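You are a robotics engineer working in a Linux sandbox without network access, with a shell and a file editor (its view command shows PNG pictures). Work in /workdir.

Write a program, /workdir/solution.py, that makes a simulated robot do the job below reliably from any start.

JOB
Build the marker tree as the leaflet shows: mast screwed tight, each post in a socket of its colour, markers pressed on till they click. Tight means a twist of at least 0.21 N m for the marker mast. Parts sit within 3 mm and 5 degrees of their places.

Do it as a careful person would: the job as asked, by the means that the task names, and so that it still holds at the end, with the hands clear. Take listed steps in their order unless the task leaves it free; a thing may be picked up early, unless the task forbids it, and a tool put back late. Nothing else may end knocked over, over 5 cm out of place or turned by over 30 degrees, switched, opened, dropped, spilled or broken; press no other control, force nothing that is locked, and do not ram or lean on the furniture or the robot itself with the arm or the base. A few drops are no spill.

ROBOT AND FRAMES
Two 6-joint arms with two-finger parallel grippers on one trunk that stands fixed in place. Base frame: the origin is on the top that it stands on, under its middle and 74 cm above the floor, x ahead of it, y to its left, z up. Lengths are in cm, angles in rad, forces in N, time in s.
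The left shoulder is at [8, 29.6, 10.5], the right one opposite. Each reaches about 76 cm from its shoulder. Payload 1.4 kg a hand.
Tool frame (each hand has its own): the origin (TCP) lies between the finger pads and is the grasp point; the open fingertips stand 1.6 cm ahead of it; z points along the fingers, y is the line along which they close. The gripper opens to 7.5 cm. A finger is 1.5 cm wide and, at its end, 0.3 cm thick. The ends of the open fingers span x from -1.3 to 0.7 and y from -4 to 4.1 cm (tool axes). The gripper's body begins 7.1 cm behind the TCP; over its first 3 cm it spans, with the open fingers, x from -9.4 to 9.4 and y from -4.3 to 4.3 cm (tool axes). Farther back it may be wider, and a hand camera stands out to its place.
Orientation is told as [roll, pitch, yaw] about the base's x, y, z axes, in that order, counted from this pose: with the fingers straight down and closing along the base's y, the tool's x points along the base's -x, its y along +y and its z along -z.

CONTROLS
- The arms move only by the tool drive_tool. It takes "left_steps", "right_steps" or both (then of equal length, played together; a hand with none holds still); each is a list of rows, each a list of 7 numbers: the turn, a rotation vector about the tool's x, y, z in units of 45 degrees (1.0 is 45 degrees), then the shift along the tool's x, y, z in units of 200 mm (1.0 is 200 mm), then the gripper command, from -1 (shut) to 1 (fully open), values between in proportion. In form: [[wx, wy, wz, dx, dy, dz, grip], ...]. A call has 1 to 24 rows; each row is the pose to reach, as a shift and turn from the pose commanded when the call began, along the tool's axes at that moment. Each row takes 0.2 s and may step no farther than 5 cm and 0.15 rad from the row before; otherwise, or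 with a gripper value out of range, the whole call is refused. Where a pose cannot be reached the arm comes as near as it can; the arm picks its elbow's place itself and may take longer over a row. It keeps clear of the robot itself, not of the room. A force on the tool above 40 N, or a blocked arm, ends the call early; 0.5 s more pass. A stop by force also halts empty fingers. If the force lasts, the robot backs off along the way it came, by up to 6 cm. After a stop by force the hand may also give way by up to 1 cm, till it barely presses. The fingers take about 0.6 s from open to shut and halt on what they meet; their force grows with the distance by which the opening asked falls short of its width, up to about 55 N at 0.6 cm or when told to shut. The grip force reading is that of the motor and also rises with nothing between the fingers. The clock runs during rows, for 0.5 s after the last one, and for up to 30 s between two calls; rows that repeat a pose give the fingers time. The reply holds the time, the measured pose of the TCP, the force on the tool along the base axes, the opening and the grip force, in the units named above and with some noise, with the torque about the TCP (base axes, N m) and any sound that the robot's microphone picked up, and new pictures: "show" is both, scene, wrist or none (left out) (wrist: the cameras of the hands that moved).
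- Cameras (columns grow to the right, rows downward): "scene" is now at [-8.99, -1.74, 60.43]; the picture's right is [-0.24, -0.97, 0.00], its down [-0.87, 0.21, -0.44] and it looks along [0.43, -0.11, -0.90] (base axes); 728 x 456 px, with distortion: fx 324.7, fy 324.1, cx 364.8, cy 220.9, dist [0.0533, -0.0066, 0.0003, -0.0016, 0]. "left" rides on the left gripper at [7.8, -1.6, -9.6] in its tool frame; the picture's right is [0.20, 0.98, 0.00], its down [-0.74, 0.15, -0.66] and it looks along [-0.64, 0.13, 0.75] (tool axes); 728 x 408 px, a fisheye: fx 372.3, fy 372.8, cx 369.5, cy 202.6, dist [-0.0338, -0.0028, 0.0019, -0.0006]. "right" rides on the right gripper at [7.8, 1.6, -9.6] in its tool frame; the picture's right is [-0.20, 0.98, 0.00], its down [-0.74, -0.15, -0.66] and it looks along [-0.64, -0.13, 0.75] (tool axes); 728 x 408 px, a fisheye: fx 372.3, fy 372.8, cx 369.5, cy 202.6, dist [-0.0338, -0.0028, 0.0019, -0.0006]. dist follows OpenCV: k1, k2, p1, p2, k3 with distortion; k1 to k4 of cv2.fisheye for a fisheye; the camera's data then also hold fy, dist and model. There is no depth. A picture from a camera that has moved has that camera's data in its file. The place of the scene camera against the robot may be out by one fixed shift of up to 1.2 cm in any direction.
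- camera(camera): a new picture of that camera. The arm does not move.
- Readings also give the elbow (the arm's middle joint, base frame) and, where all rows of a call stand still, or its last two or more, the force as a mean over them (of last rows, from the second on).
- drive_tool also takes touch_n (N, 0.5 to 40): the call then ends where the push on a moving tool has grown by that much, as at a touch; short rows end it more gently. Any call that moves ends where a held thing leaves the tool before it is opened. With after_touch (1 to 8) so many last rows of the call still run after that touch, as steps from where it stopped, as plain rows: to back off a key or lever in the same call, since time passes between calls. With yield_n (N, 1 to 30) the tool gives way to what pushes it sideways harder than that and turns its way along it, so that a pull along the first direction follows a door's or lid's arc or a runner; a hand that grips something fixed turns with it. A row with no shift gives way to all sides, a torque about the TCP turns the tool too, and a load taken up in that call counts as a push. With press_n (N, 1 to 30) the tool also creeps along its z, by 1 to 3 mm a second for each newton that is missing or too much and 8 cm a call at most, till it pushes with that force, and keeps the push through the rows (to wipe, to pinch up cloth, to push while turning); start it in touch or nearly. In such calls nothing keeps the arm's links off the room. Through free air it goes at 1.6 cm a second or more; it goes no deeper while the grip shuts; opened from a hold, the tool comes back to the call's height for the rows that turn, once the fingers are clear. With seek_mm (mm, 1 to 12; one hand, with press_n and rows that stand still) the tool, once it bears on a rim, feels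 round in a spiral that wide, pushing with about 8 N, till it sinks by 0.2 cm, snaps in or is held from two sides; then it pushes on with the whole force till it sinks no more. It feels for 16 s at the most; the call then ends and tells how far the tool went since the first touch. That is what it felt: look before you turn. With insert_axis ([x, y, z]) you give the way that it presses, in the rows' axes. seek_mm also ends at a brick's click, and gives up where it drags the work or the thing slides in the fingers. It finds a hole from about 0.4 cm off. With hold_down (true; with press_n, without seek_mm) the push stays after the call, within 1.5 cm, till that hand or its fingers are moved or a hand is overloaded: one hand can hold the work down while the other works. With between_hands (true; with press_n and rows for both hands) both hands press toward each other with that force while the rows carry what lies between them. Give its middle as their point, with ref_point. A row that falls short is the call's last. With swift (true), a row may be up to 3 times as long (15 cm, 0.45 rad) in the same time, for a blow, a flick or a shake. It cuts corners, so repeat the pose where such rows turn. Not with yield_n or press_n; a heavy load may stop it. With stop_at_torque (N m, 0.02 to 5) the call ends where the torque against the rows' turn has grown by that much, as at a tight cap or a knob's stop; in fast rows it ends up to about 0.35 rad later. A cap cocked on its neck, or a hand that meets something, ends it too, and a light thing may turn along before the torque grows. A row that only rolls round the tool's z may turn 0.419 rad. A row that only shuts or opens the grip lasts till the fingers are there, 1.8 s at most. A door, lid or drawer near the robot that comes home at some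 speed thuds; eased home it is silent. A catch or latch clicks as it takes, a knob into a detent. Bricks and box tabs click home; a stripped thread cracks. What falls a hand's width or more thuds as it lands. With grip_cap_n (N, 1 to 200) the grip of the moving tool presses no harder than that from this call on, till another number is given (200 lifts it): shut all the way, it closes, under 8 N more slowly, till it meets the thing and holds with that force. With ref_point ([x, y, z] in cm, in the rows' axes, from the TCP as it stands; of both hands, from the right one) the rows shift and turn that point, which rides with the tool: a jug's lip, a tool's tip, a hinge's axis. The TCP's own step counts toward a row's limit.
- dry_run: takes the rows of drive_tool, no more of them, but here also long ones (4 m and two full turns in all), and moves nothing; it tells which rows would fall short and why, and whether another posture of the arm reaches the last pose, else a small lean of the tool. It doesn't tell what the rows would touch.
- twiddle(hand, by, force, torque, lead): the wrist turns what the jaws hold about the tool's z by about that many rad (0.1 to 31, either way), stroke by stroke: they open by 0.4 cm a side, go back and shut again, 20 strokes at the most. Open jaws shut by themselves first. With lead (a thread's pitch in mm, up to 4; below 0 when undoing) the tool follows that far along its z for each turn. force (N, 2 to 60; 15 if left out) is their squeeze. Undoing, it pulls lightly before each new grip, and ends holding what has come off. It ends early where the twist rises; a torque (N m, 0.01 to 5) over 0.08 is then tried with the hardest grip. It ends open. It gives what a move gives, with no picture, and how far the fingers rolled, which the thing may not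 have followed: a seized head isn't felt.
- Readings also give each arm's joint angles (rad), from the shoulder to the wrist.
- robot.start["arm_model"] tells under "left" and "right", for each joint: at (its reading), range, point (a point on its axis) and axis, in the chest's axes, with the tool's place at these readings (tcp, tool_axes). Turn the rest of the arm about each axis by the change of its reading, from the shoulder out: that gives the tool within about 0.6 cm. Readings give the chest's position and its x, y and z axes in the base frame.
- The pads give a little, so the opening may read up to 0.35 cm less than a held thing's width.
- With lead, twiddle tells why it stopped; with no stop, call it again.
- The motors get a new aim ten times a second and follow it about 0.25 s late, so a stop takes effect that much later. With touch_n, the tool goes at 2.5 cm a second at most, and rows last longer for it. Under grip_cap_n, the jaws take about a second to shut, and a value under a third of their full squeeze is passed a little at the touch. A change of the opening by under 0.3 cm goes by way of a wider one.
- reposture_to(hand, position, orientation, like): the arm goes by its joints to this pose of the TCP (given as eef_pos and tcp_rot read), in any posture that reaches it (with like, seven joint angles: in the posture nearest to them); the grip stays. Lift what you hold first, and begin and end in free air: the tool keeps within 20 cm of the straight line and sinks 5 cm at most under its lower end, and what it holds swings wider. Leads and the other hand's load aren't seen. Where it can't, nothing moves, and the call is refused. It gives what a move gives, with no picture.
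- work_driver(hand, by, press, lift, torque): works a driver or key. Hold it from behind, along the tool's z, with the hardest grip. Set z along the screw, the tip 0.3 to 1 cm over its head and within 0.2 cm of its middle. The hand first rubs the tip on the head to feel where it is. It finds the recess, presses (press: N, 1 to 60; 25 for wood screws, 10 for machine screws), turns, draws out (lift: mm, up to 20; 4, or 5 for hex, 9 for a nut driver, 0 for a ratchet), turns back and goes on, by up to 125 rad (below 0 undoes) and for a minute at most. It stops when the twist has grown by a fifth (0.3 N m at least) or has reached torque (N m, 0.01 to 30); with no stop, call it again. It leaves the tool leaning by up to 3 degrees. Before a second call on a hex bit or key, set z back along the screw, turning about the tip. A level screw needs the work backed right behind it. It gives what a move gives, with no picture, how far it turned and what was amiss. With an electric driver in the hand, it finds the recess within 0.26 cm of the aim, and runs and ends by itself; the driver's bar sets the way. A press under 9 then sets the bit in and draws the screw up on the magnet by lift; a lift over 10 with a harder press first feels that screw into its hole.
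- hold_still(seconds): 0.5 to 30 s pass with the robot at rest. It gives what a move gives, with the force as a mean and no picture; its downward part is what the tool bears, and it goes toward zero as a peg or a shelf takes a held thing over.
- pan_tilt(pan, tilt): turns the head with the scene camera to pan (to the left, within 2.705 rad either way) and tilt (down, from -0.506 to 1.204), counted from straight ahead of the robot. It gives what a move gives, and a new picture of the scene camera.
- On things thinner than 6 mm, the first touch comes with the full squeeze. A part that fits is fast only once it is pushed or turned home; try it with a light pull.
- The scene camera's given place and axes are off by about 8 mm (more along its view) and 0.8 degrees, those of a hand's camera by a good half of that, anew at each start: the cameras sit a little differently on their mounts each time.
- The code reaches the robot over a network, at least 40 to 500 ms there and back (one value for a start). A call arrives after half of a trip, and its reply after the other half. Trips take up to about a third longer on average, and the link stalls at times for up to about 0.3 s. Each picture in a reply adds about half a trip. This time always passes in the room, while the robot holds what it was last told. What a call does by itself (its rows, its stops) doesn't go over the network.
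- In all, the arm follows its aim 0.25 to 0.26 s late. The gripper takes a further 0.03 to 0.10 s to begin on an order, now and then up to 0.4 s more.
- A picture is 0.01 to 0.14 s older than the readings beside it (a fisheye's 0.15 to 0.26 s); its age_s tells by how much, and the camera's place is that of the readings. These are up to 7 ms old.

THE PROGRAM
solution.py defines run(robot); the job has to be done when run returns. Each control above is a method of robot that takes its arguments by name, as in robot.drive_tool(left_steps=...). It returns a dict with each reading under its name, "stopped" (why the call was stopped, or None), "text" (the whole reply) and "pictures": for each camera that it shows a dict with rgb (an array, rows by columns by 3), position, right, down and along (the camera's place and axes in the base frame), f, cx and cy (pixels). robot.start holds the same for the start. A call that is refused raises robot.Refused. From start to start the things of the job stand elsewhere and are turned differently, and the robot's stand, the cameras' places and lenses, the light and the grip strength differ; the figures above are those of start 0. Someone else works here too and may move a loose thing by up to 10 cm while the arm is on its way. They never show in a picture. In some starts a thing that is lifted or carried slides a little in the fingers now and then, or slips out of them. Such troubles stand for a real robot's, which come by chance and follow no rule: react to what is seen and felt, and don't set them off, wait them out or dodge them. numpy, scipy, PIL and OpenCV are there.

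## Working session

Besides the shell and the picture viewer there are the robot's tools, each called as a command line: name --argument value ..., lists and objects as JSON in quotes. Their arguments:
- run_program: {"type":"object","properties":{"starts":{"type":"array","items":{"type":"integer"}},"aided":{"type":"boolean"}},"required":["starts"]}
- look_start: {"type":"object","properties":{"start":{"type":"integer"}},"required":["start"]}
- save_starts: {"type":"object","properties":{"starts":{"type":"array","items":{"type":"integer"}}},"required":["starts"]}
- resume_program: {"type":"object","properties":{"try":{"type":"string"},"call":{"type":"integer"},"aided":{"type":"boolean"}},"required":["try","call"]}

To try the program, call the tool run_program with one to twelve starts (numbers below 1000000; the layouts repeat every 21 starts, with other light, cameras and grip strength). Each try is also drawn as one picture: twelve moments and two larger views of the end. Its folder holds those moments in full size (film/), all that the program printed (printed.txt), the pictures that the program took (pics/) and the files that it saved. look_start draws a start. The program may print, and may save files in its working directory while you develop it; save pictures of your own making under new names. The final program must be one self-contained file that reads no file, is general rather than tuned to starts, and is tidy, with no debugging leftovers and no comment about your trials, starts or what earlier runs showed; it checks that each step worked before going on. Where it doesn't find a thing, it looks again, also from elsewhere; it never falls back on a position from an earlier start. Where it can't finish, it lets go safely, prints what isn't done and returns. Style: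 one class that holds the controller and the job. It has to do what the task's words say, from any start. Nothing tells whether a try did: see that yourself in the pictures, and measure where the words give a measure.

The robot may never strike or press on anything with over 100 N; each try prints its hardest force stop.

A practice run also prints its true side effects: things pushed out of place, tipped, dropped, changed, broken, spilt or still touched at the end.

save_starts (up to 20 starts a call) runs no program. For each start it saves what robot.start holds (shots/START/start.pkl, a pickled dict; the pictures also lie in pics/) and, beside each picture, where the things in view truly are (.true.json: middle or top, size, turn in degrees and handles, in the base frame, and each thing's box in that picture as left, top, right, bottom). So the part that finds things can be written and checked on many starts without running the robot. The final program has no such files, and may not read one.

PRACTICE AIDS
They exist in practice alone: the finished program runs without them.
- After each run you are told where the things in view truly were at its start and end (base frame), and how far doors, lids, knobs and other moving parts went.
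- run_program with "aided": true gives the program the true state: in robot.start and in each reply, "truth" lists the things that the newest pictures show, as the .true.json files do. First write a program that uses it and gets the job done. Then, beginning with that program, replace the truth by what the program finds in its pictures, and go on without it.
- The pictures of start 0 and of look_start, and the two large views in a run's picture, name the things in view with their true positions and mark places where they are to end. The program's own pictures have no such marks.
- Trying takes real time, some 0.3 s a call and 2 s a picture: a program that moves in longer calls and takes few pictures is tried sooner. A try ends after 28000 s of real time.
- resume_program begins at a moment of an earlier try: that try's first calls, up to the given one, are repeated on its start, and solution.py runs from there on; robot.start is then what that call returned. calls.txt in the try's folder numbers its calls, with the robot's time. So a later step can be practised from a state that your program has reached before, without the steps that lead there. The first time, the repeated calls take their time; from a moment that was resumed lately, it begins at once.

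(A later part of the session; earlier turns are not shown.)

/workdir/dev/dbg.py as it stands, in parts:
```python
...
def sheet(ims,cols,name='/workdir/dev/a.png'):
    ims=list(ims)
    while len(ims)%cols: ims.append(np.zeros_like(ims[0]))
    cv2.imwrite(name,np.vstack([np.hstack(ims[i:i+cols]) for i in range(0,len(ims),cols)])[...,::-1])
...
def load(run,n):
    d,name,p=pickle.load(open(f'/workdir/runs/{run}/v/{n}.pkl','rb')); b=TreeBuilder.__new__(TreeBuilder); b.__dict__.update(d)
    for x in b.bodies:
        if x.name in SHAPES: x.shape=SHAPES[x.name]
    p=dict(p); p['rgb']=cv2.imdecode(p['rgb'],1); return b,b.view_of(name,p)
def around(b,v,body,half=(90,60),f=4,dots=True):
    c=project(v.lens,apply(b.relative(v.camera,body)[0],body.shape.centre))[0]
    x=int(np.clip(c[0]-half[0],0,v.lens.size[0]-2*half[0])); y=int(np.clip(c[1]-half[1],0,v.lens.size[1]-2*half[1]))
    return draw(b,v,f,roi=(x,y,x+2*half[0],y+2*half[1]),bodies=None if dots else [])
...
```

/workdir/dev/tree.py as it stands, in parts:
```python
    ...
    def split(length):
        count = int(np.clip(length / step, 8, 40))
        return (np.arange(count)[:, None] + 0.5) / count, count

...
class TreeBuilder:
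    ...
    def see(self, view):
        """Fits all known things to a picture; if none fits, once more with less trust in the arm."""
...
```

```bash
cd /workdir/dev; head -c 29000 src/70_job.py
```

```text
    # ------------------------------------------------------------ choosing grips

    def grips(self, part, how, leans, rolls=0.0, yaws=YAWS):
        """Tool poses in the part's axes, by way of holding and by turn about its axis."""
        ways = lift(how.height) @ spin(rolls + 0 * leans, AHEAD) @ spin(-leans, LEFT) @ DOWN
        if part is self.spider:
            arms = spin(ARM_ANGLES)[:, None] @ frame((3.5, 0, 0), [(0, 0, 0), (0, 0, np.pi)])
            grips = (arms.reshape(-1, 4, 4) @ ways[:, None]).reshape(-1, 1, 4, 4)
        else:
            grips = spin(yaws) @ ways[:, None]
        pose = self.world(part)
        if part in self.markers and tilt(pose) > 0.5:
            return grips @ frame((-0.05, 0, -1.05))
        shallow = how.height - how.lowest < 0.6 or tilt(pose) > 0.5
        aside = np.clip(0.2 + 0.8 * (pose @ grips)[..., 2, 0], -0.25, 0.3) if shallow else np.full(grips.shape[:2], 0.2)
        grips = grips @ frame(aside[..., None] * AHEAD)
        tips = grid((-0.53, 0.64), np.array([-1, 1]) * (how.opening / 2 + 0.28), FINGER_TIP)
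        depths = [(level - apply(tools, tips)[..., 2].min(-1)) / np.maximum(-tools[..., 2, 2], 0.3)
                  for tools, level in ((grips, how.lowest), (pose @ grips, self.ground(pose[:3, 3]) + 0.15))]
        return grips @ lift(-np.clip(np.maximum(*depths), 0.2, 1.3))

    def lifted(self, part, tools):
        """Where the tool goes first once it holds a part."""
        return lift(2.2) @ tools if part is self.spider or part in self.posts else tools @ lift(-2.2)

    def rate_picks(self, hand, part, tools):
        steps = [tools, tools @ lift(-2.2), tools @ lift(-HOVER), self.lifted(part, tools)]
        return self.rate(hand, np.stack(steps, -3), HANDLING[part.name].opening, [part])

    def rate_places(self, hand, part, tools, rise):
        steps = [tools, lift(rise / 2) @ tools, lift(rise) @ tools, tools @ lift(-3)]
        known, part.known = part.known, False
        cost = self.rate(hand, np.stack(steps, -3), HANDLING[part.name].opening)
        part.known = known
        return cost

    def plan(self, part, direct, thorough=False):
        """The cheapest cost, hand and grip: either to take a part directly to its seat, or just to pick
        it up and stand it somewhere else."""
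        how, draw = HANDLING[part.name], self.random.uniform
        leans, rolls, yaws = LEANS, 0.0, YAWS
        if thorough:
            leans, yaws = np.linspace(-1.15, 1.15, 46) + draw(-0.03, 0.03), np.linspace(-np.pi, np.pi, 73)[1:]
            rolls = draw(-0.25, 0.25, len(leans)) * (part in self.markers)
        if tilt(self.world(part)) > 0.5:
            leans, yaws = np.linspace(-np.pi, np.pi, 240 if thorough else 90), YAWS
            rolls = draw(-0.35, 0.35, len(leans)) * (thorough and part in self.markers)
        if direct and part is self.mast:
            leans, rolls = np.zeros(1), 0.0
        grips = self.grips(part, how, leans, rolls, yaws)
        awkward = np.repeat(((leans - 0.15) / 0.45) ** 2 + 10 * np.square(rolls), len(grips) // len(leans))
        best = Record(cost=np.inf, direct=direct)
        for hand in self.hands:
            picks = self.rate_picks(hand, part, self.world(part) @ grips)
            costs = picks.min(1) + awkward
            usable = np.isfinite(costs)
            if direct and usable.any():
                tools = self.seat_of(part) @ grips[usable]
                costs[usable] += self.rate_places(hand, part, tools, how.travel + 1.8).min(1)
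            way = costs.argmin()
            if costs[way] < best.cost:
                best = Record(cost=costs[way], direct=direct, hand=hand, grip=grips[way, picks[way].argmin()])
        return best

    def best_plan(self, part, direct=True):
        """A direct plan if there is a fair one; of the parts that lie on their side, only a post may have one."""
        direct = direct and (part in self.posts or tilt(self.world(part)) < 0.5)
        plans = []
        for thorough in (False, True):
            plans += [self.plan(part, choice, thorough) for choice in {direct, False}]
            best = min(plans, key=lambda plan: plan.cost + 7 * (direct and not plan.direct))
            if best.cost < 7 and best.direct == direct:
                break
        if not np.isfinite(best.cost):
            self.confirm(part)
            raise RuntimeError(f"no way to grasp the {part.name}")
        return best

    # ------------------------------------------------------------ picking up and putting down

    def approach(self, hand, part, how, grip):
        """Brings the open fingers near a part and makes sure that it is there."""
        self.set_opening(hand, how.opening)
        self.go(hand, self.joints_for(hand, self.world(part) @ grip @ lift(-HOVER)))
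        axis = self.world(part)[:3, 2]
        if part.parent is None:
            self.loosen(part, [0.1, 0.1, 0, 0, 0, 0], frame(self.world(part)[:3, 3]))
        view = self.look(hand)
        if not self.shown(view, part, 0.5):
            if part.parent is not part.home:
                self.decoys.append(self.middle(part))
                self.lose(part)
                self.find(view, part)
            raise RuntimeError(f"the {part.name} isn't where it was")
        if self.world(part)[:3, 2] @ axis < 0.95:
            raise RuntimeError(f"the {part.name} lies otherwise than it seemed")

    def grasp(self, hand, part, how, grip):
        """Closes the fingers on a part with a grip given in its own axes."""
        self.approach(hand, part, how, grip)
        axis = self.world(part)[:3, 2]
        self.slide(hand, self.world(part) @ grip @ lift(-1.2))
        self.settle(hand, self.world(part) @ grip @ lift(-0.5), 0.15)
        if not self.shown(self.look(hand), part, 0.4) or self.world(part)[:3, 2] @ axis < 0.95:
            raise RuntimeError(f"the {part.name} isn't between the fingers")
        self.settle(hand, self.world(part) @ grip, 0.09)
        self.set_opening(hand, 0)
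        if not self.clasps(hand, how):
            raise RuntimeError(f"the fingers closed to {hand.width} cm on the {part.name}")

    @staticmethod
    def clasps(hand, how):
        return abs(hand.width - how.width + 0.1) < 0.35

    def pick(self, part, plan):
        hand = plan.hand
        self.grasp(hand, part, HANDLING[part.name], plan.grip)
        self.attach(part, hand)
        hand.held, hand.tries = part, INSERT_TRIES * plan.direct
        self.loosen(part, [0.04, 0.15, 0.02, 0.01, 0.01, 0.03 * (part is self.spider)], self.world(hand))
        self.slide(hand, self.lifted(part, self.world(hand)), 0.5)
        view, axis = self.check_load(hand), part.pose[:3, 2]
        if part in self.markers:
            self.note_foot(view, part)
            hand.tries *= part.pose[:3, 2] @ axis > 0.95

    def check_load(self, hand):
        """Looks at the held part. It is taken to have slid in the fingers only if that shows in the picture."""
        part, view = hand.held, self.picture(hand.name)
        if not self.clasps(hand, HANDLING[part.name]):
            raise RuntimeError(f"the {part.name} has left the fingers")
        pads = self.world(hand) @ lift(0.7)
        self.loosen(part, [0.02, 0.01, 0.02, 0.002, 0.005, 0.002], pads)
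        before, scores, beads = self.snapshot(), [], []
        for sliding in (0, 1):
            self.restore(before)
            self.loosen(part, sliding * np.array([0.3, 0.02, 0.3, 0.01, 0.1, 0.01]), pads)
            scores.append(self.fit(view, part, 0.45) or 0)
            beads.append(apply(self.relative(view.camera, part)[0], part.shape.beads[:, :3]))
        shift = norm(np.cross(unit(beads[0]), beads[1])) * in_picture(view.lens, beads[0])
        if shift.max() < 0.1 or scores[1] < scores[0] + 0.04:
            self.restore(before)
        if not self.shown(self.see(view), part, 0.45):
            raise RuntimeError(f"the {part.name} can't be made out in the fingers")
        return view

    def let_go(self, hand):
        part, hand.held = hand.held, None
        self.set_opening(hand, HANDLING[part.name].opening)
        self.slide(hand, self.world(hand) @ lift(-3))

    def free_spots(self, hand, part):
        """Clear places on the table, the handiest first."""
        spots = self.cells[self.on_table & (self.inside_table(self.cells) > 10)]
        room = np.min([distance(solid, apply(inverse(self.world(body)), spots + UP))
                       for body in self.obstacles() for solid in body.shape.solids], 0)
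        centre = self.world(self.base)[:3, 3]
        room = np.minimum(room, norm(spots - centre) - 11) - (part.shape.radius if part is self.spider else 1.5)
        nearer = min(self.hands, key=lambda arm: norm(arm.home[:3, 3] - centre))
        strain = sum(np.maximum(abs(norm(spots - arm.home[:3, 3]) - 32) - 7, 0) for arm in (hand, nearer))
        cost = strain / 4 + np.maximum(9 - room, 0) + norm(spots - self.middle(part)) / 30
        chosen = []
        for spot in spots[np.argsort(cost)][np.sort(cost) < 14]:
            if all(norm(spot - other) > 5 for other in chosen):
                chosen.append(spot)
        return chosen[:15]

    def put_down(self, hand):
        """Stands the held part where it can be taken to its seat from. A post, which would topple, and
        a part that can't be stood up at once are laid down, with the top toward the arm."""
        part, best = hand.held, (np.inf, None)
        slants = np.outer(HANDLING[part.name].rests, [1, -1]).ravel()
        upright = inverse(part.pose)[:3, :3]
        tools = spin(YAWS)[:, None] @ block_diag(upright, 1) @ spin(slants, LEFT)
        poses = tools @ part.pose
        tools = frame(np.concatenate([-poses[..., :2, 3], -underside(part.shape, poses)[..., None]], -1)) @ tools
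        for spot in self.free_spots(hand, part):
            costs = self.rate_places(hand, part, frame(spot) @ tools, 2) + 8 * abs(abs(slants) - slants[0])
            costs += 4 * (abs(np.sin(slants)) + poses[..., :3, 2] @ unit(spot - hand.home[:3, 3]))
            if costs.min() > best[0] or not np.isfinite(costs.min()):
                continue
            tool, before = frame(spot) @ tools.reshape(-1, 4, 4)[costs.argmin()], self.snapshot()
            self.put(part, None, self.rest_of(part, tool @ part.pose), np.zeros(6))
            onward = min(self.plan(part, part in self.posts or tilt(part.pose) < 0.5).cost, 30)
            self.restore(before)
            best = min(best, (costs.min() + onward, tool), key=lambda pair: pair[0])
            if best[0] < 4:
                break
        if best[1] is None:
            raise RuntimeError(f"no place to put the {part.name} down")
        self.go(hand, self.joints_for(hand, lift(2) @ best[1]))
        self.settle(hand, lift(0.6) @ best[1], 0.3)
        self.slide(hand, best[1], 0.15, push=3.5)
        pose = self.rest_of(part, self.world(part))
        self.lose(part)
        self.lay(part, pose, 0.3, 0.1)
        part.foot = 30 * np.maximum(MARKER_RESTS[:, :3, 2] @ pose[:3, 2], 0) ** 8 * (tilt(pose) > 0.5)
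        self.let_go(hand)
        self.look(hand)

    def rest_of(self, part, pose):
        """The pose in which a part that is let go at this one comes to rest."""
        if tilt(pose) > 0.5:
            rest = spin(np.arctan2(pose[1, 2], pose[0, 2])) @ spin(tilt(pose), LEFT)
        else:
            rest = spin(np.arctan2(pose[1, 0], pose[0, 0]))
        place = (apply(pose, part.shape.centre) - apply(rest, part.shape.centre))[0] * [1, 1, 0]
        return frame(place + (self.ground(place) - underside(part.shape, rest)) * UP) @ rest

    # ------------------------------------------------------------ mounting

    def seat_of(self, part):
        return self.world(part.home) @ part.seat

    def offset(self, part):
        """Where a part is in the axes of its seat."""
        return inverse(self.seat_of(part)) @ self.world(part)

    def tool_over(self, hand, gap):
        """The tool pose that holds the hand's part straight over its seat."""
        part, seat = hand.held, self.seat_of(hand.held) @ lift(gap)
        if part is not self.spider:
            now = self.world(part)
            seat[:3, :3] = (swing(now[:3, 2], seat[:3, 2]) @ now)[:3, :3]
        return seat @ inverse(part.pose)

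    def carry(self, hand):
        """Takes the held part over its seat; False if it can't be mounted as it is held."""
        part = hand.held
        rise = HANDLING[part.name].travel + 1.8
        turns = spin(np.zeros(1) if part is self.spider else np.arange(72) * np.pi / 36)
        tools = self.seat_of(part) @ turns @ inverse(part.pose)
        cost = self.rate_places(hand, part, tools, rise)
        if cost.min() > 25:
            return False
        self.go(hand, self.joints_for(hand, lift(rise) @ tools[cost.argmin()]))
        return True

    def line_up(self, hand, gap):
        part = hand.held
        for _ in range(3):
            self.settle(hand, self.tool_over(hand, gap), 0.085, part.pose[:3, 3])
            self.check_load(hand)
            offset = self.offset(part)
            if norm(offset[:2, 3]) < 0.1 and tilt(offset) < 0.02:
                break

    def insert(self, hand):
        """Pushes the held part onto its seat. Raises RuntimeError unless it is seen or heard to go home."""
        part, how = hand.held, HANDLING[hand.held.name]
        self.check_load(hand)
        self.sounds = ""
        for attempt in range(4):
            self.line_up(hand, how.travel + 0.35)
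            aside = frame(self.random.normal(size=3) * [0.08, 0.08, 0] * (attempt > 1))
            self.slide(hand, aside @ self.tool_over(hand, how.travel - 0.3), 0.12, shake=0.006)
            sunk = self.offset(part)[2, 3] < how.travel - 0.15
            if not sunk:
                self.slide(hand, aside @ self.tool_over(hand, how.travel), 0.12, push=min(how.push, 4), shake=0.012)
                sunk = self.offset(part)[2, 3] < how.travel - 0.15
            if sunk or part is self.mast:
                self.slide(hand, self.tool_over(hand, 0), 0.25, push=how.push / 2)
                self.slide(hand, self.tool_over(hand, 0), 0.25, push=how.push)
                if self.gone_home(hand):
                    return
            if self.offset(part)[2, 3] > 0.7 * how.travel:
                self.learn_from_rim(hand)
            self.slide(hand, self.tool_over(hand, how.travel + 0.6), 0.25)
        raise RuntimeError(f"the {part.name} doesn't go onto its seat")

    def learn_from_rim(self, hand):
        """A part that has missed its seat rests at a known height, which tells how far it is from the camera."""
        part = hand.held
        place = self.world(part)[:3, 3]
        sight = unit(place - self.world(hand.camera)[:3, 3])
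        self.loosen(part, [0.03, 0.03, 0.3, 0, 0, 0], frame(place) @ swing(UP, sight))
        spread = [np.inf, np.inf, 0.06] + [np.inf] * 3
        self.impose(part, part.home, spread, part.seat @ lift(HANDLING[part.name].travel - 0.03))
        self.look(hand)

    def gone_home(self, hand):
        part = hand.held
        if part in self.markers:
            return "snap" in self.sounds or "click" in self.sounds
        if part not in self.posts:
            self.check_load(hand)
        offset = self.offset(part)
        return offset[2, 3] < (0.45 if part in self.posts else 0.25) and norm(offset[:2, 3]) < 0.5

    def mount(self, part):
        """Takes a part to its seat from wherever it is, by way of the table if one grip won't do."""
        for _ in range(8):
            if part.parent is part.home:
                break
            if not part.known:
                self.search([part])
            if part.parent not in self.hands:
                self.pick(part, self.best_plan(part))
            hand = part.parent
            hand.tries -= 1
            if hand.tries < 0 and part not in self.posts or not self.carry(hand):
                self.put_down(hand)
                continue
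            self.insert(hand)
            if part is self.mast:
                grip = inverse(self.seat_of(part)) @ self.tool_over(hand, 0)
                self.put(part, part.home, part.seat, [0.03, 0.03, 0.1, 0.01, 0.01, 0])
                hand.held = None
                self.screw(hand, grip)
                continue
            self.slide(hand, self.world(hand), 0.2)
            self.put(part, part.home, part.seat, [0.04, 0.04, 0.06, 0.012, 0.012, 0.01 * (part is self.spider)])
            self.let_go(hand)
        else:
            raise RuntimeError(f"the {part.name} can't be brought to its seat")
        if part is self.mast and not self.snug:
            plan = self.best_plan(part)
            self.grasp(plan.hand, part, HANDLING["mast"], plan.grip)
            self.screw(plan.hand, inverse(lift(part.pose[2, 3])) @ part.pose @ plan.grip)
        self.confirm(part)

    def confirm(self, part):
        """Makes sure by sight that a part is where it is taken to be."""
        hand, tried = min(self.hands, key=lambda arm: norm(self.world(arm)[:3, 3] - self.middle(part))), []
        view, scores = self.picture(hand.name), []
        for _ in range(4):
            if view is not None:
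                scores.append(self.see(view).scores.get(part.number, 0))
                if scores[-1] > 0.55:
                    return
            view = self.take_best_view(self.hands, self.middle(part)[None], np.ones(1), tried)
        if max(scores) < 0.4:
            self.decoys.append(self.middle(part))
            self.lose(part)
            raise RuntimeError(f"the {part.name} isn't where it should be")

    # ------------------------------------------------------------ screwing the mast

    def around_mast(self, grip, yaws):
        return self.world(self.base) @ lift(self.mast.pose[2, 3]) @ spin(yaws) @ grip

    def turn(self, hand, grip, first, last, push=0.0, step=0.14, **options):
        """Turns the tool about the mast from one yaw of a grip to another."""
        self.sync(hand)
        yaws = np.linspace(first, last, int(abs(last - first) / step) + 2)[1:]
        postures = self.joints_for(hand, self.around_mast(grip, yaws))
        return self.play(hand, [q + self.pushing(hand, q, -push * UP) for q in postures], **options)

    def sweep(self, hand, grip, opening):
        """The highest and the lowest yaw to which a grip can be turned about the mast from yaw zero."""
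        ends = []
        for way in (1, -1):
            yaws = way * np.arange(0, 4.5, 0.05)
            costs = self.rate(hand, self.around_mast(grip, yaws)[:, None], opening, [self.mast])
            ends.append(yaws[max(np.argmax(np.r_[costs[1:] > 12, True]) - 1, 0)])
        return ends

    def screw(self, hand, grip):
        """Spins the grasped mast down its stud, stroke by stroke, until it is snug."""
        mast, how = self.mast, HANDLING["mast"]
        first, last = self.sweep(hand, grip, 2.2)
        self.turn(hand, grip, 0, first, push=2)
        turned = 0
        while turned < 2.5 * THREAD_TURNS and first - last > 1:
            free = self.turn(hand, grip, first, last, push=3, stop_at_torque=0.15)
            yaw = twist(inverse(self.around_mast(np.eye(4), 0)) @ self.world(hand) @ inverse(grip))[5]
            yaw = last if free else last - 0.5 + (yaw - last + 0.5) % (2 * np.pi)
            turned += max(first - yaw, 1)
            self.set_opening(hand, 2.2)
            self.loosen(mast, [0.01, 0.01, 0.08, 0.005, 0.005, 0])
            self.look(hand)
            left = mast.pose[2, 3] - MAST_LEVEL
            if left < 0.15 and (not free or turned > 1.4 * THREAD_TURNS):
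                break
            self.turn(hand, grip, yaw, first)
            self.set_opening(hand, 0)
            if not self.clasps(hand, how) or left > 0.42 and turned > 0.6 * THREAD_TURNS:
                self.attach(mast, hand)
                hand.held = mast
                raise RuntimeError("the mast's thread doesn't catch")
        self.snug = True
        self.set_opening(hand, how.opening)
        self.slide(hand, self.world(hand) @ lift(-3))

    def tighten(self):
        """Turns the mast by its hub, with as many grips as it takes, until the twist is high enough."""
        mast, how = self.mast, HANDLING["hub"]
        grips = self.grips(mast, how, np.radians([-30, -24, -18, 18, 26]))
        tools = self.world(mast) @ grips
        steps = np.stack([tools @ lift(-HOVER), tools @ lift(-2.2), *(np.roll(tools, n, 1) for n in range(6))], 2)
        for attempt in range(10):
            costs = np.array([[self.rate(hand, steps[:, :, :count], how.opening, [mast]) + 8 - count
                               for count in (8, 6, 4)] for hand in self.hands]).min(1)
            if not np.isfinite(costs.min()):
                raise RuntimeError("no room to grasp the mast's hub")
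            arm, way, yaw = np.unravel_index(costs.argmin(), costs.shape)
            hand = self.hands[arm]
            self.grasp(hand, mast, how, grips[way, yaw])
            torque = self.wrench(hand, inverse(lift(mast.pose[2, 3])) @ mast.pose @ grips[way, yaw], how.opening)
            self.set_opening(hand, how.opening)
            self.slide(hand, self.world(hand) @ lift(-3))
            if torque > max(TIGHTENING - 0.04 * attempt, TIGHT + 0.08):
                return
        raise RuntimeError("the mast doesn't get tight")

    def wrench(self, hand, grip, opening):
        """Turns the grasped hub in small steps as far as there is room; gives the twist that was reached."""
        torques, reached = [0, 0], 0
        for yaw in np.arange(0, max(self.sweep(hand, grip, opening)[1], -1.8), -0.06):
            self.turn(hand, grip, yaw, yaw - 0.06, step=0.02)
            torques.append(hand.torque[2])
            reached = max(reached, np.median(torques[-3:]))
            if reached > TIGHTENING:
                break
        self.slide(hand, self.world(hand))
        return reached

    # ------------------------------------------------------------ the job

    def assign_seats(self):
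        """Gives each part its seat, and lists the parts in the leaflet's order, the low ones of a kind first."""
        along = (inverse(self.world(self.base)) @ self.world(self.rack))[:2, 0]
        key = spin(np.round(np.arctan2(along[1], along[0]) / (np.pi / 2)) * np.pi / 2)
        length = {post.number: POST_LENGTH[colour] for post, colour in zip(self.posts, COLOURS)}
        posts = sorted(self.posts, key=lambda post: length[post.number])
        small = sorted(self.small, key=lambda marker: norm(self.middle(marker) - self.middle(self.base)))
        seats = [(self.spider, self.base, lift(SPIDER_LEVEL) @ key), (self.collar, self.base, lift(COLLAR_LEVEL)),
                 (self.mast, self.base, lift(THREAD_START)), (self.large, self.mast, lift(MAST_LENGTH - PIN_LENGTH))]
        seats += [(post, self.spider, frame((*socket, SOCKET_DEPTH))) for post, socket in zip(self.posts, SOCKETS)]
        seats += [(marker, post, lift(length[post.number] - PIN_LENGTH)) for marker, post in zip(small, posts)]
        for part, home, seat in seats:
            part.home, part.seat = home, seat
        self.parts = [self.spider, self.collar, self.mast, *posts, *small, self.large]

    def in_the_way(self, part):
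        """Whether a loose part would hinder the spider, or be hard to grasp beside the growing tree."""
        if part.parent is not None or norm((self.middle(part) - self.middle(self.base))[:2]) > 18:
            return False
        before, cost = self.snapshot(), self.plan(part, False).cost
        for earlier in self.parts[:self.parts.index(part)]:
            self.put(earlier, earlier.home, earlier.seat, np.zeros(6))
        spider, own = (self.moved_beads(self.world(body), body.shape.beads) for body in (self.spider, part))
        under = np.min(cdist(spider[:, :2], own[:, :2]) - spider[:, 3:] - own[:, 3]) < 0.8
        hard = self.plan(part, False).cost > cost + 2.5
        self.restore(before)
        return under or hard

    def clear_away(self, part):
        if not part.known:
            self.search([part])
        if part.parent is None and self.in_the_way(part):
            self.pick(part, self.best_plan(part, direct=False))
        if part.parent in self.hands:
            self.put_down(part.parent)

    def recover(self):
        """After a hitch: takes note of a part that has left the fingers, and backs the last hand off."""
        hand, posture = self.aim
        self.barred.append((hand, posture))
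        part = hand.held
        if part is not None and not self.clasps(hand, HANDLING[part.name]):
            self.lose(part)
            hand.held = None
        if hand.held is None and hand.opening == 0:
            self.set_opening(hand, min(hand.width + 1.8, 7.5))
        tool = self.world(hand)
        if self.gaps(hand, hand.q[None], hand.width, load=hand.held).min() < 1:
            self.slide(hand, tool @ lift(-2.5) if hand.held is None else lift(2.5) @ tool, 0.4)

    def persist(self, step, *arguments):
        """Tries a step again and again, each time from the state that the last try left."""
        self.barred = []
        for tries_left in range(TRIES, -1, -1):
            try:
                return step(*arguments)
            except RuntimeError:
                with suppress(RuntimeError):
                    self.recover()
                if not tries_left:
                    raise

    def withdraw(self):
        """Puts down whatever is still held and takes both hands away from the tree."""
        for hand in self.hands:
            with suppress(RuntimeError):
                if hand.held is not None:
                    self.put_down(hand)
            with suppress(RuntimeError):
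                self.set_opening(hand, max(hand.opening, 3.5))
                self.park(hand)

    def build(self):
        done = []
        try:
            self.wake()
            self.persist(self.survey)
            self.assign_seats()
            for part in self.parts[1:]:
                with suppress(RuntimeError):
                    self.persist(self.clear_away, part)
            for part in self.parts:
                self.persist(self.mount, part)
                if part is self.mast:
                    self.persist(self.tighten)
                done.append(part)
            print("The marker tree is built.")
        except (RuntimeError, LookupError) as error:
            print(f"Stopped: {error}. Not done:", ", ".join(part.name for part in self.parts if part not in done))
        self.withdraw()


def run(robot):
    TreeBuilder(robot).build()
```

```bash
cd /workdir/dev; tail -c +29001 src/70_job.py; cat harness.py
```

```text
# ======================= dev harness =======================
import pickle as _pk, os as _os, time as _tm, traceback as _tb, functools as _ft
np.set_printoptions(precision=2, suppress=True, linewidth=200)
def _extra(o):
    return [l for l in o.get('text','').split('\n') if l and not l.startswith(('left_','right_','chest','head pan','time_s')) and 'joints allow' not in l]
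class Dev(TreeBuilder):
    ncalls=0; now=0.; npic=0; depth=0; verbose=True
    def __getstate__(s):
        d=dict(s.__dict__); d.pop('robot',None); d['sounds']=''; return d
    def say(s,*a):
        open('trace.txt','a').write(f'[{s.ncalls} {s.now:.0f}s] '+'  '*s.depth+' '.join(str(x) for x in a)+'\n')
    def call(s,control,**k):
        o=super().call(control,**k); s.ncalls+=1; s.now=o.get('time_s',s.now); s.last=o.get('truth')
        if s.last: s.truths={**getattr(s,'truths',{}),**{(t['name'],tuple(t['centre'])):t for t in s.last}}
        x=_extra(o)
        if s.now>getattr(s,'cap',2700): s.cap=1e9; raise LookupError('dev time cap')
        if (x and control not in('camera','pan_tilt')) or o.get('stopped'): s.say('TEXT',control,o.get('stopped'),x)
        return o
    def view_of(s,name,picture):
        v=super().view_of(name,picture); s.npic+=1; v.n=s.npic
        _os.makedirs('v',exist_ok=True); p=dict(picture); p['rgb']=cv2.imencode('.jpg',picture['rgb'],[cv2.IMWRITE_JPEG_QUALITY,97,cv2.IMWRITE_JPEG_SAMPLING_FACTOR,cv2.IMWRITE_JPEG_SAMPLING_FACTOR_444])[1]
        d=s.__getstate__(); d['cov']=s.cov
        _pk.dump((d,name,p),open(f'v/{s.npic}.pkl','wb')); return v
    def see(s,view,*a):
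        v=super().see(view,*a)
        s.say(f'pic {view.n} {view.camera.name}',' '.join(f"{s.tag(s.bodies[i])}:{int(x*99)}" for i,x in view.scores.items())); return v
    def find(s,view,body):
        r=super().find(view,body)
        if r: s.say('found',s.tag(body),s.world(body)[:3,3],f'{view.scores[body.number]:.2f} tilt {np.degrees(tilt(s.world(body))):.0f}')
        return r
    def tag(s,b): return ''.join(w[0] for w in b.name.split())+str(b.number) if ' ' in b.name else b.name[:4]
    def fmt(s,x):
        if isinstance(x,Record): return s.tag(x) if hasattr(x,'number') else '.'
        if isinstance(x,np.ndarray) and x.shape==(4,4): return str(x[:3,3])
        if isinstance(x,np.ndarray) and x.size>6: return '..'
        if isinstance(x,(tuple,list)): return '('+','.join(s.fmt(y) for y in x[:4])+')'
        return f'{x:.2f}' if isinstance(x,float) else str(x)
    def compare(s):
        out=[]
        for b in s.parts+[s.leaflet]:
            if not b.known: out.append(s.tag(b)+':?'); continue
            c=apply(s.world(b),b.shape.centre)[0]; T=[np.array(k[1]) for k in getattr(s,'truths',{}) if k[0].endswith(b.name)]
            if T:
                e=min(norm((t-c)[:2]) for t in T)
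                if e>(1.5 if b is not s.leaflet else 2.5): out.append(f'{s.tag(b)}:{e:.1f}')
        return ' '.join(out)
    def checkpoint(s,name):
        _pk.dump(s.__getstate__(),open(f'ck_{name}.pkl','wb')); s.say('CHECKPOINT',name,'call',s.ncalls)
    def off(s,hand):
        p=hand.held
        if p is None or not hasattr(p,'home'): return ''
        o=s.offset(p)
        if norm(o[:3,3])>8: return ''
        J=s.relative(p.home,p)[1]
        return f'off {o[:3,3]} tilt {np.degrees(tilt(o)):.1f} sd {np.sqrt(np.diag(J@s.cov@J.T))[:3]}'
    def slide(s,hand,tool,*a,**k):
        super().slide(hand,tool,*a,**k); T=s.world(hand)
        s.say('slide',k or '','miss',T[:3,3]-tool[:3,3],'F',hand.force,'w',hand.width,s.off(hand))
    def turn(s,hand,grip,a,b,*r,**k):
        x=super().turn(hand,grip,a,b,*r,**k); s.say(f'turn {a:.2f} {b:.2f}',x,'F',hand.force,'T',hand.torque,'w',hand.width,'mast z',f'{s.mast.pose[2,3]:.2f}'); return x
    def check_load(s,hand):
        p=hand.held; P=p.pose
        try: v=super().check_load(hand)
        finally: s.say('  held',p.pose[:3,3],p.pose[:3,2],s.off(hand),'MOVED'*bool(norm(apply(P,p.shape.beads[:,:3])-apply(p.pose,p.shape.beads[:,:3])).max()>.25),s.terr(p),s.terr(getattr(p,'home',None)))
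        return v
    def terr(s,p):
        if p is None or p is s.base or not s.last: return ''
        h={'spider':1.9,'collar':.9,'mast':10.7,'small marker':2.03,'large marker':2.95}.get(p.name) or POST_LENGTH[p.name.split()[0]]
        c=apply(s.world(p),np.array([0,0,h/2]))[0]; T=[t for t in s.last if t['name'].endswith(p.name)]
        if not T: return ''
        t=min(T,key=lambda t:norm(t['centre']-c)); return f"E{np.round(t['centre']-c,1)} t{t['tilt']}/{np.degrees(tilt(s.world(p))):.0f}"
    def learn_from_rim(s,hand):
        super().learn_from_rim(hand); s.say('  rim',s.off(hand),s.terr(hand.held),s.terr(hand.held.home))
    def plan(s,part,direct,thorough=False):
        t=_tm.process_time(); p=super().plan(part,direct,thorough); x=''
        if hasattr(p,'hand'): T=s.world(part)@p.grip; x=f'{p.hand.name} z {T[:3,2]} x {T[:3,0]}'
        s.say('plan',s.tag(part),'direct' if direct else 'relay','thorough'*thorough,f'{p.cost:.1f}',x,f'cpu {_tm.process_time()-t:.1f}'); return p
    drop=None; carrying=False
    def carry(s,hand):
        s.carrying=True
        try: return super().carry(hand)
        finally: s.carrying=False
    def play(s,hand,postures,**k):
        if s.carrying and hand.held is not None and hand.held.name==s.drop and len(postures)>6:
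            s.drop=None; cut=int(len(postures)*np.random.default_rng(len(postures)).uniform(.25,.9)); super().play(hand,postures[:cut])
            hand.opening=hand.width+1.5; super().play(hand,[hand.command]*2); hand.opening=0; super().play(hand,[hand.command]*3)
            raise RuntimeError(f'DEV DROP of {hand.held.name} at {s.middle(hand.held)}')
        return super().play(hand,postures,**k)
    def recover(s):
        s.hitches=getattr(s,'hitches',0)+1; return super().recover()
    def assign_seats(s):
        super().assign_seats(); print('survey',f'{s.now:.0f}s',s.compare()); s.checkpoint('survey')
    def persist(s,step,*a):
        r=super().persist(step,*a)
        if step.__name__ in ('mount','tighten'): s.checkpoint(s.tag(a[0]) if a else 'tight')
        return r
    def go_on(s,stop=None):
        try:
            for part in s.parts:
                if part.parent is not part.home: s.persist(s.mount,part)
                if part is s.mast and not _os.environ.get('TIGHT') and not any(p.parent is p.home for p in s.posts): s.persist(s.tighten)
                if s.tag(part)==stop: break
        except (RuntimeError,LookupError) as e: print('Stopped',e)
        s.withdraw()
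    def withdraw(s):
        super().withdraw(); print(f'end {s.now:.0f}s calls {s.ncalls} pics {s.npic} hitches',getattr(s,'hitches',0))
def _traced(name):
    f=getattr(Dev,name)
    def g(s,*a,**k):
        s.say(name,*[s.fmt(x) for x in a]); s.depth+=1; t=_tm.process_time()
        try:
            r=f(s,*a,**k)
            if r is not None: s.say('->',s.fmt(r),f'cpu {_tm.process_time()-t:.1f}')
            return r
        except RuntimeError as e:
            if not hasattr(e,'said'): s.say('RAISE',e); e.said=1; print(f'[{s.ncalls}] {name}:',e)
            raise
        finally: s.depth-=1
    g.__name__=name; setattr(Dev,name,g)
for _n in 'survey travel grasp pick carry insert line_up let_go mount search screw tighten wrench sweep confirm recover put_down clear_away withdraw'.split():
    if hasattr(Dev,_n): _traced(_n)
def restore(robot,path):
    d=Dev.__new__(Dev); d.__dict__.update(_pk.load(open(path,'rb'))); d.robot=robot; d.depth=0; d.read(robot.start); return d
def restore_pic(robot,run,n):
    d=Dev.__new__(Dev); d.__dict__.update(_pk.load(open(f'/workdir/runs/{run}/v/{n}.pkl','rb'))[0]); d.robot=robot; d.depth=0; d.read(robot.start); d.cap=d.now+1500
    for x in d.bodies:
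        if x.name in SHAPES: x.shape=SHAPES[x.name]
    return d
```

```bash
cd /workdir/dev; cp -r src src_029; ls ../runs | tail -30; cat dbg.py v3.py v4.py st.py t23.py; cat x12.py
```

```text
024_start2
025_start2
025_start3
025_start4
026_start0
026_start1
026_start10
026_start16
026_start20
026_start3
026_start4
026_start5
026_start6
026_start7
026_start8
026_start9
027_start11
027_start12
027_start13
027_start14
027_start15
027_start17
027_start18
027_start19
027_start2
027_start28
027_start30
027_start5
028_start12
029_start12
import sys,pickle,time; sys.path.insert(0,'/workdir/dev')
from tree import *
np.set_printoptions(precision=3,suppress=True,linewidth=170)
def sheet(ims,cols,name='/workdir/dev/a.png'):
    ims=list(ims)
    while len(ims)%cols: ims.append(np.zeros_like(ims[0]))
    cv2.imwrite(name,np.vstack([np.hstack(ims[i:i+cols]) for i in range(0,len(ims),cols)])[...,::-1])
def draw(b,view,f=1,beads=False,roi=None,bodies=None):
    im=cv2.resize(view.image.clip(0,255).astype(np.uint8),None,fx=f,fy=f,interpolation=cv2.INTER_CUBIC)
    for body in (bodies if bodies is not None else b.bodies):
        if body.shape is not None and body.known:
            e=b.edges(view,body)
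            if e is not None:
                for u in e.pixels: cv2.circle(im,tuple(int(x) for x in ((u+.5)*f-.5)*16),10,(255,0,255),-1,cv2.LINE_AA,4)
    if beads:
        back=inverse(b.world(view.camera))
        for h in b.hands:
            if h.camera is view.camera: continue
            B=np.vstack(b.arm_beads(h,h.q,h.width))
            for body in (b.stand,h.parent): B=np.vstack([B,b.moved_beads(b.world(body),body.shape.beads)]) if body is b.stand else B
            for x in B:
                c=apply(back,x[:3])[0]
                if c[2]>x[3]:
                    P=outline(ball('robot',x[3],c),np.zeros(3),0.01)[0]
                    if (unit(P)[:,2]>.35).all(): cv2.polylines(im,[(project(view.lens,P)*f).astype(np.int32)],True,(255,255,0),1,cv2.LINE_AA)
    return im if roi is None else im[int(roi[1]*f):int(roi[3]*f),int(roi[0]*f):int(roi[2]*f)]
def sd(b,ref,body):
    T,J=b.relative(ref,body); return np.sqrt(np.diag(J@b.cov@J.T))
def load(run,n):
    d,name,p=pickle.load(open(f'/workdir/runs/{run}/v/{n}.pkl','rb')); b=TreeBuilder.__new__(TreeBuilder); b.__dict__.update(d)
    for x in b.bodies:
        if x.name in SHAPES: x.shape=SHAPES[x.name]
    p=dict(p); p['rgb']=cv2.imdecode(p['rgb'],1); return b,b.view_of(name,p)
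def around(b,v,body,half=(90,60),f=4,dots=True):
    c=project(v.lens,apply(b.relative(v.camera,body)[0],body.shape.centre))[0]
    x=int(np.clip(c[0]-half[0],0,v.lens.size[0]-2*half[0])); y=int(np.clip(c[1]-half[1],0,v.lens.size[1]-2*half[1]))
    return draw(b,v,f,roi=(x,y,x+2*half[0],y+2*half[1]),bodies=None if dots else [])
def ck(run,name):
    b=TreeBuilder.__new__(TreeBuilder); b.__dict__.update(pickle.load(open(f'/workdir/runs/{run}/ck_{name}.pkl','rb'))); return b
# v3.py run n:x,y,z(part-local):part[:half] close-ups with and without overlay
from dbg import *
ims=[]
for a in sys.argv[1:]:
    run,n,part,z,h=a.split(':'); b,v=load(run,n); b.see(v); body=b.bodies[int(part)]; h=int(h)
    c=project(v.lens,apply(b.relative(v.camera,body)[0],float(z)*UP))[0]; x=int(np.clip(c[0]-h,0,728-2*h)); y=int(np.clip(c[1]-h,0,408-2*h)); f=int(np.ceil(200/h))
    ims+=[cv2.resize(draw(b,v,f,roi=(x,y,x+2*h,y+2*h),bodies=B),(400,400),interpolation=cv2.INTER_AREA) for B in ([],None)]
sheet(ims,4)
# v4.py run:n ... overlay before (left) and after (right) see
from dbg import *
ims=[]
for a in sys.argv[1:]:
    run,n=a.split(':'); b,v=load(run,n); ims.append(cv2.resize(draw(b,v,2),(728,408),interpolation=cv2.INTER_AREA)); b.see(v); ims.append(cv2.resize(draw(b,v,2),(728,408),interpolation=cv2.INTER_AREA))
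    print(a,{b.bodies[i].name+str(i):int(s*99) for i,s in v.scores.items()})
sheet(ims,2)
# per-run: descents per part, rim events, MOVED events, thuds, tightening
import sys,re,glob
for d in sorted(sum((glob.glob(f'/workdir/runs/{a}_start*') for a in sys.argv[1:]),[]),key=lambda s:int(s.split('start')[-1])):
    part=None; n={}; ev=[]
    for l in open(d+'/trace.txt'):
        m=re.match(r'\[(\d+) (\d+)s\] ( *)(.*)',l)
        if not m: continue
        t=m[4]
        if t.startswith(('mount','clear_away')): part=t.split()[1]
        if t.startswith('tighten'): part='tight'
        if t.startswith('slide') and '0.006' in t: n[part]=n.get(part,0)+1
        if 'MOVED' in t: ev.append(f'MOVED:{part}@{m[1]}')
        if t.startswith('put_down'): ev.append(f'down:{part}')
        if t.startswith('TEXT') and 'snap' not in t and 'torque grew' not in t: ev.append(f'{part}@{m[1]}:'+re.sub(r'drive_tool|None','',t[5:70]).strip())
        if part=='tight' and t.startswith('-> ') : ev.append(t.split()[1])
    print(d.split('/')[-1],{k:v for k,v in n.items() if v>1},' '.join(ev))
# replay the survey pictures of old runs through the new finder
from dbg import *
import glob,json
from multiprocessing import Pool
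def truth(s):
    T={}
    for cam in ('scene','left','right'):
        for t in json.load(open(f'/workdir/shots/{s}/pics/000_{cam}.true.json'))['things']: T[t['name'],tuple(t['centre'])]=t
    return list(T.values())
def replay(run,upto=16,log=None):
    s=int(run.split('start')[1]); R=Record(start=pickle.load(open(f'/workdir/shots/{s}/start.pkl','rb'))); b=TreeBuilder(R)
    N=min(upto,len(glob.glob(f'../runs/{run}/v/*.pkl')))
    for n in range(1,N+1):
        d,name,p=pickle.load(open(f'/workdir/runs/{run}/v/{n}.pkl','rb')); p=dict(p); p['rgb']=cv2.imdecode(p['rgb'],1); rep={}
        if any(getattr(h,'held',None) is not None or h.width<7 for h in d['hands']): break
        for h in d['hands']:
            T=links(h.side,h.q)[-1]
            rep.update({h.name+'_eef_pos':T[:3,3],h.name+'_tcp_rot':Rotation.from_matrix((T@DOWN)[:3,:3]).as_euler('xyz'),h.name+'_gripper_width':h.width,h.name+'_force':np.zeros(3),h.name+'_torque':np.zeros(3)})
        b.read(rep); v=b.view_of(name,p)
        if n<=3:
            if name!='scene': b.see(v)
        else: b.look_over(v)
        if log is not None: log.append((n,name[0],[v.scores.get(f.number) for f in b.feet]))
    return b,v,s
def job(run):
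    log=[]; b,v,s=replay(run,log=log); T=truth(s); out=[]; E=[]
    for p in b.parts:
        if not p.known: out.append(p.name+'?'); continue
        C=[np.array(t['centre']) for t in T if t['name'].endswith(p.name)]
        if C:
            e=min((c-b.middle(p) for c in C),key=lambda e:norm(e[:2]))[:2]
            if norm(e)>1.2 and p not in b.posts+b.small: out.append(f'{p.name} {e}')
            elif norm(e)<1.2 and p is not b.spider: E.append(e)
    sc=' '.join(f'{c}{int(x*99)}' for n,c,X in log for x in X if x is not None)
    return f'{run} err {np.mean(E,0)} sd {np.std(E,0)} {out} feet {[(f.pose[:3,3]-h.home[:3,3]).round(2).tolist() for f,h in zip(b.feet,b.hands)]} {sc}'
if __name__=='__main__':
    np.set_printoptions(precision=2)
    runs=[r.split('/')[-1] for a in sys.argv[1:] for r in sorted(glob.glob(f'../runs/{a}*'))]
    for r in Pool(2).imap(job,runs): print(r,flush=True)
def layout_of(robot):
    import json
    def key(T): return {(t['name'],round(t['centre'][0]),round(t['centre'][1])) for t in T}
    K=key(robot.start['truth'])
    return max(range(21),key=lambda n:len(K&key(json.load(open(f'/workdir/shots/{n}/pics/000_scene.true.json'))['things'])))
DROPS={2:'red post',5:'small marker',11:'mast',12:'blue post',13:'yellow post',14:'collar',15:'small marker',18:'large marker',19:'mast',9:'blue post',7:'yellow post'}
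def run(robot):
    d=Dev(robot)
    try: n=layout_of(robot); d.drop=DROPS.get(n); print('layout',n,d.drop)
    except Exception as e: print('no layout',e,_os.getcwd())
    try: d.build()
    except Exception: _tb.print_exc(); d.say(_tb.format_exc()); d.checkpoint('crash')
```

```bash
cd /workdir/runs; for s in 19 30 18; do echo == $s; head -c 2500 027_start$s/printed.txt; ls 027_start$s | tr '\n' ' '; ls 027_start$s/v | wc -l; done; grep -n "DEV DROP" -A40 027_start19/trace.txt | cut -c1-200 | head -70
```

```text
== 19
layout 19 mast
survey 77s 
[33] grasp: the small marker isn't where it was
[112] travel: DEV DROP of mast at [ 20.11 -18.89  12.55]
[121] mount: no way to grasp the mast
[124] mount: no way to grasp the mast
[125] mount: no way to grasp the mast
[126] mount: no way to grasp the mast
[127] mount: no way to grasp the mast
[128] mount: no way to grasp the mast
[129] mount: no way to grasp the mast
[130] mount: no way to grasp the mast
[131] mount: no way to grasp the mast
[132] mount: no way to grasp the mast
[133] mount: no way to grasp the mast
[134] mount: no way to grasp the mast
Stopped: no way to grasp the mast. Not done: mast, red post, red post, yellow post, yellow post, blue post, blue post, small marker, small marker, small marker, small marker, small marker, small marker, large marker
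end 345s calls 137 pics 51 hitches 14
calls.txt ck_coll.pkl ck_spid.pkl ck_survey.pkl film film.png pics printed.txt solution.py trace.txt v 51
== 30
layout 9 blue post
survey 83s 
[298] travel: DEV DROP of blue post at [ 31.26 -25.84  11.38]
[307] mount: no way to grasp the blue post
[308] mount: no way to grasp the blue post
[309] mount: no way to grasp the blue post
[310] mount: no way to grasp the blue post
[311] mount: no way to grasp the blue post
[312] mount: no way to grasp the blue post
[313] mount: no way to grasp the blue post
[314] mount: no way to grasp the blue post
[315] mount: no way to grasp the blue post
[316] mount: no way to grasp the blue post
[317] mount: no way to grasp the blue post
[318] mount: no way to grasp the blue post
Stopped: no way to grasp the blue post. Not done: blue post, blue post, small marker, small marker, small marker, small marker, small marker, small marker, large marker
end 901s calls 322 pics 93 hitches 13
calls.txt ck_coll.pkl ck_mast.pkl ck_rp21.pkl ck_rp24.pkl ck_spid.pkl ck_survey.pkl ck_tight.pkl ck_yp23.pkl ck_yp26.pkl film film.png pics printed.txt solution.py trace.txt v 93
== 18
layout 18 large marker
survey 80s 
[508] travel: DEV DROP of large marker at [29.64  4.48 14.3 ]
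[535] line_up: the large marker can't be made out in the fingers
[538] insert: the large marker can't be made out in the fingers
[540] insert: the large marker can't be made out in the fingers
The marker tree is built.
end 1329s calls 574 pics 144 hitches 4
calls.txt ck_bp22.pkl ck_bp25.pkl ck_coll.pkl ck_lm20.pkl ck_mast.pkl ck_rp21.pkl ck_rp24.pkl ck_sm27.pkl ck_sm28.pkl ck_sm29.pkl ck_sm30.pkl ck_sm31.pkl ck_sm32.pkl ck_spid.pkl ck_survey.pkl ck_tight.pkl ck_yp23.pkl ck_yp26.pkl film film.png pics printed.txt solution.py trace.txt v 144
180:[112 260s]       RAISE DEV DROP of mast at [ 20.11 -18.89  12.55]
181-[112 260s] recover
182-[113 261s] mount mast
183-[113 261s]   search (mast)
184-[113 261s]     travel righ [-1.2  -0.14  1.64  1.39  1.57 -0.  ]
185-[116 269s]     pic 37 scene base:73 rack:99 foot:87 foot:82 spid:92 coll:72 rp21:93 bp22:95 lm20:99 sm27:99 sm28:99 sm29:99
186-[116 269s]     found mast [ 17.41 -14.42   1.49] 0.83 tilt 96
187-[116 269s]   plan mast relay  inf  cpu 0.8
188-[116 269s]   plan mast relay thorough inf  cpu 2.2
189-[116 269s]   confirm mast
190-[117 269s]     pic 38 right fing:57 rack:96 rp24:94 bp25:98 yp26:99 sm27:99 sm29:99 sm30:99 sm32:85
191-[117 269s]     travel left [ 1.36  0.1   1.63  1.15  1.18 -1.37]
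192-[121 285s]     pic 39 left fing:53 base:67 rack:89 foot:88 spid:90 mast:56 coll:99 rp21:93 bp22:99 yp23:77 rp24:95 bp25:84 yp26:54 sm30:99 sm31:99 sm32:83
193-[121 285s]   RAISE no way to grasp the mast
194-[121 285s] recover
195-[121 285s] mount mast
196-[121 285s]   plan mast relay  inf  cpu 0.8
197-[121 285s]   plan mast relay thorough inf  cpu 2.2
198-[121 285s]   confirm mast
199-[122 285s]     pic 40 left fing:57 base:67 rack:76 foot:89 spid:91 mast:51 coll:99 rp21:95 bp22:99 yp23:78 rp24:95 bp25:83 yp26:54 sm30:99 sm31:99 sm32:99
200-[122 285s]     travel left [1.32 0.48 1.1  1.05 1.33 0.43]
201-[124 295s]     pic 41 left fing:79 base:62 rack:93 foot:99 spid:92 mast:65 coll:99 rp21:95 bp22:98 yp23:97 rp24:95 bp25:78 yp26:77 sm29:99 sm31:99 sm32:92
202-[124 295s]   RAISE no way to grasp the mast
203-[124 295s] recover
204-[124 295s] mount mast
205-[124 295s]   plan mast relay  inf  cpu 0.9
206-[124 295s]   plan mast relay thorough inf  cpu 2.2
207-[124 295s]   confirm mast
208-[125 295s]     pic 42 left fing:79 base:61 rack:94 foot:99 spid:92 mast:66 coll:99 rp21:93 bp22:97 yp23:98 rp24:94 bp25:81 yp26:78 sm29:99 sm31:99 sm32:92
209-[125 295s]   RAISE no way to grasp the mast
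210-[125 295s] recover
211-[125 295s] mount mast
212-[125 295s]   plan mast relay  inf  cpu 0.8
213-[125 295s]   plan mast relay thorough inf  cpu 2.2
214-[125 295s]   confirm mast
215-[126 295s]     pic 43 left fing:79 base:64 rack:93 foot:99 spid:92 mast:62 coll:99 rp21:92 bp22:99 yp23:93 rp24:93 bp25:75 yp26:77 sm29:99 sm31:99 sm32:92
216-[126 295s]   RAISE no way to grasp the mast
217-[126 295s] recover
218-[126 295s] mount mast
219-[126 295s]   plan mast relay  inf  cpu 0.8
220-[126 295s]   plan mast relay thorough inf  cpu 2.1
```

```bash
cd /workdir/dev; export OMP_NUM_THREADS=1; rm -f a.png; cat > v5.py <<'E'
# v5.py run:pic:body[:halfx] ... crop around a body, without and with overlay
from dbg import *
ims=[]
for a in sys.argv[1:]:
    run,n,part,*h=a.split(':'); b,v=load(run,n); b.see(v); body=b.bodies[int(part)]; h=int(h[0]) if h else 120
    for dots in (False,True): ims.append(cv2.resize(around(b,v,body,(h,h*2//3),int(np.ceil(360/h)),dots),(720,480),interpolation=cv2.INTER_AREA))
    print(a,{b.bodies[i].name+str(i):int(s*99) for i,s in v.scores.items()})
sheet(ims,2)
E
grep -n "DEV DROP" -A22 ../runs/027_start30/trace.txt | cut -c1-200; python v5.py 027_start19:43:19 027_start30:85:22:150
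```

```text
396:[298 797s]       RAISE DEV DROP of blue post at [ 31.26 -25.84  11.38]
397-[298 797s] recover
398-[299 798s] mount bp22
399-[299 798s]   search (bp22)
400-[299 798s]     travel righ [-1.2  -0.14  1.64  1.39  1.57 -0.  ]
401-[301 804s]     pic 79 scene base:87 rack:88 foot:88 foot:96 spid:95 mast:93 coll:99 rp21:89 yp23:97 rp24:94 bp25:56 yp26:99 lm20:99 sm27:99 sm28:99 sm29:99 sm31:99
402-[301 804s]     travel left [1.31 0.07 1.33 1.24 1.96 0.36]
403-[304 814s]     pic 80 left fing:95 base:37 rack:96 foot:91 spid:97 mast:92 coll:96 rp21:91 yp23:99 rp24:99 bp25:78 yp26:94 sm27:99 sm31:99 sm32:99
404-[304 814s]     travel righ [ 0.26 -0.54  2.01  1.29  1.05 -0.01]
405-[306 821s]     pic 81 right fing:94 base:54 rack:86 spid:97 mast:94 coll:99 rp21:91 yp23:94 rp24:99 yp26:84 lm20:99 sm27:99 sm28:99 sm30:84
406-[306 821s]     found bp22 [ 29.65 -26.17   0.3 ] 0.94 tilt 88
407-[306 821s]   plan bp22 relay  inf  cpu 0.6
408-[306 821s]   plan bp22 direct  inf  cpu 0.6
409-[306 821s]   plan bp22 relay thorough inf  cpu 1.5
410-[306 821s]   plan bp22 direct thorough inf  cpu 1.5
411-[306 821s]   confirm bp22
412-[307 821s]     pic 82 right fing:93 base:63 rack:91 spid:98 mast:94 coll:94 rp21:89 bp22:92 yp23:95 rp24:97 yp26:80 lm20:99 sm27:92 sm28:99 sm30:84
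413-[307 821s]   RAISE no way to grasp the blue post
414-[307 821s] recover
415-[307 821s] mount bp22
416-[307 821s]   plan bp22 relay  inf  cpu 0.6
417-[307 821s]   plan bp22 direct  inf  cpu 0.6
418-[307 821s]   plan bp22 relay thorough inf  cpu 1.5
027_start19:43:19 {'fingers6': 79, 'base13': 60, 'rack14': 91, 'foot10': 99, 'spider17': 92, 'mast19': 60, 'collar18': 99, 'red post21': 92, 'blue post22': 97, 'yellow post23': 89, 'red post24': 92, 'blue post25': 76, 'yellow post26': 77, 'small marker29': 92, 'small marker31': 99, 'small marker32': 92}
027_start30:85:22:150 {'fingers11': 93, 'base13': 54, 'rack14': 91, 'spider17': 97, 'mast19': 95, 'collar18': 99, 'red post21': 91, 'blue post22': 92, 'yellow post23': 96, 'red post24': 98, 'yellow post26': 83, 'large marker20': 79, 'small marker27': 86, 'small marker28': 99, 'small marker30': 77}
```

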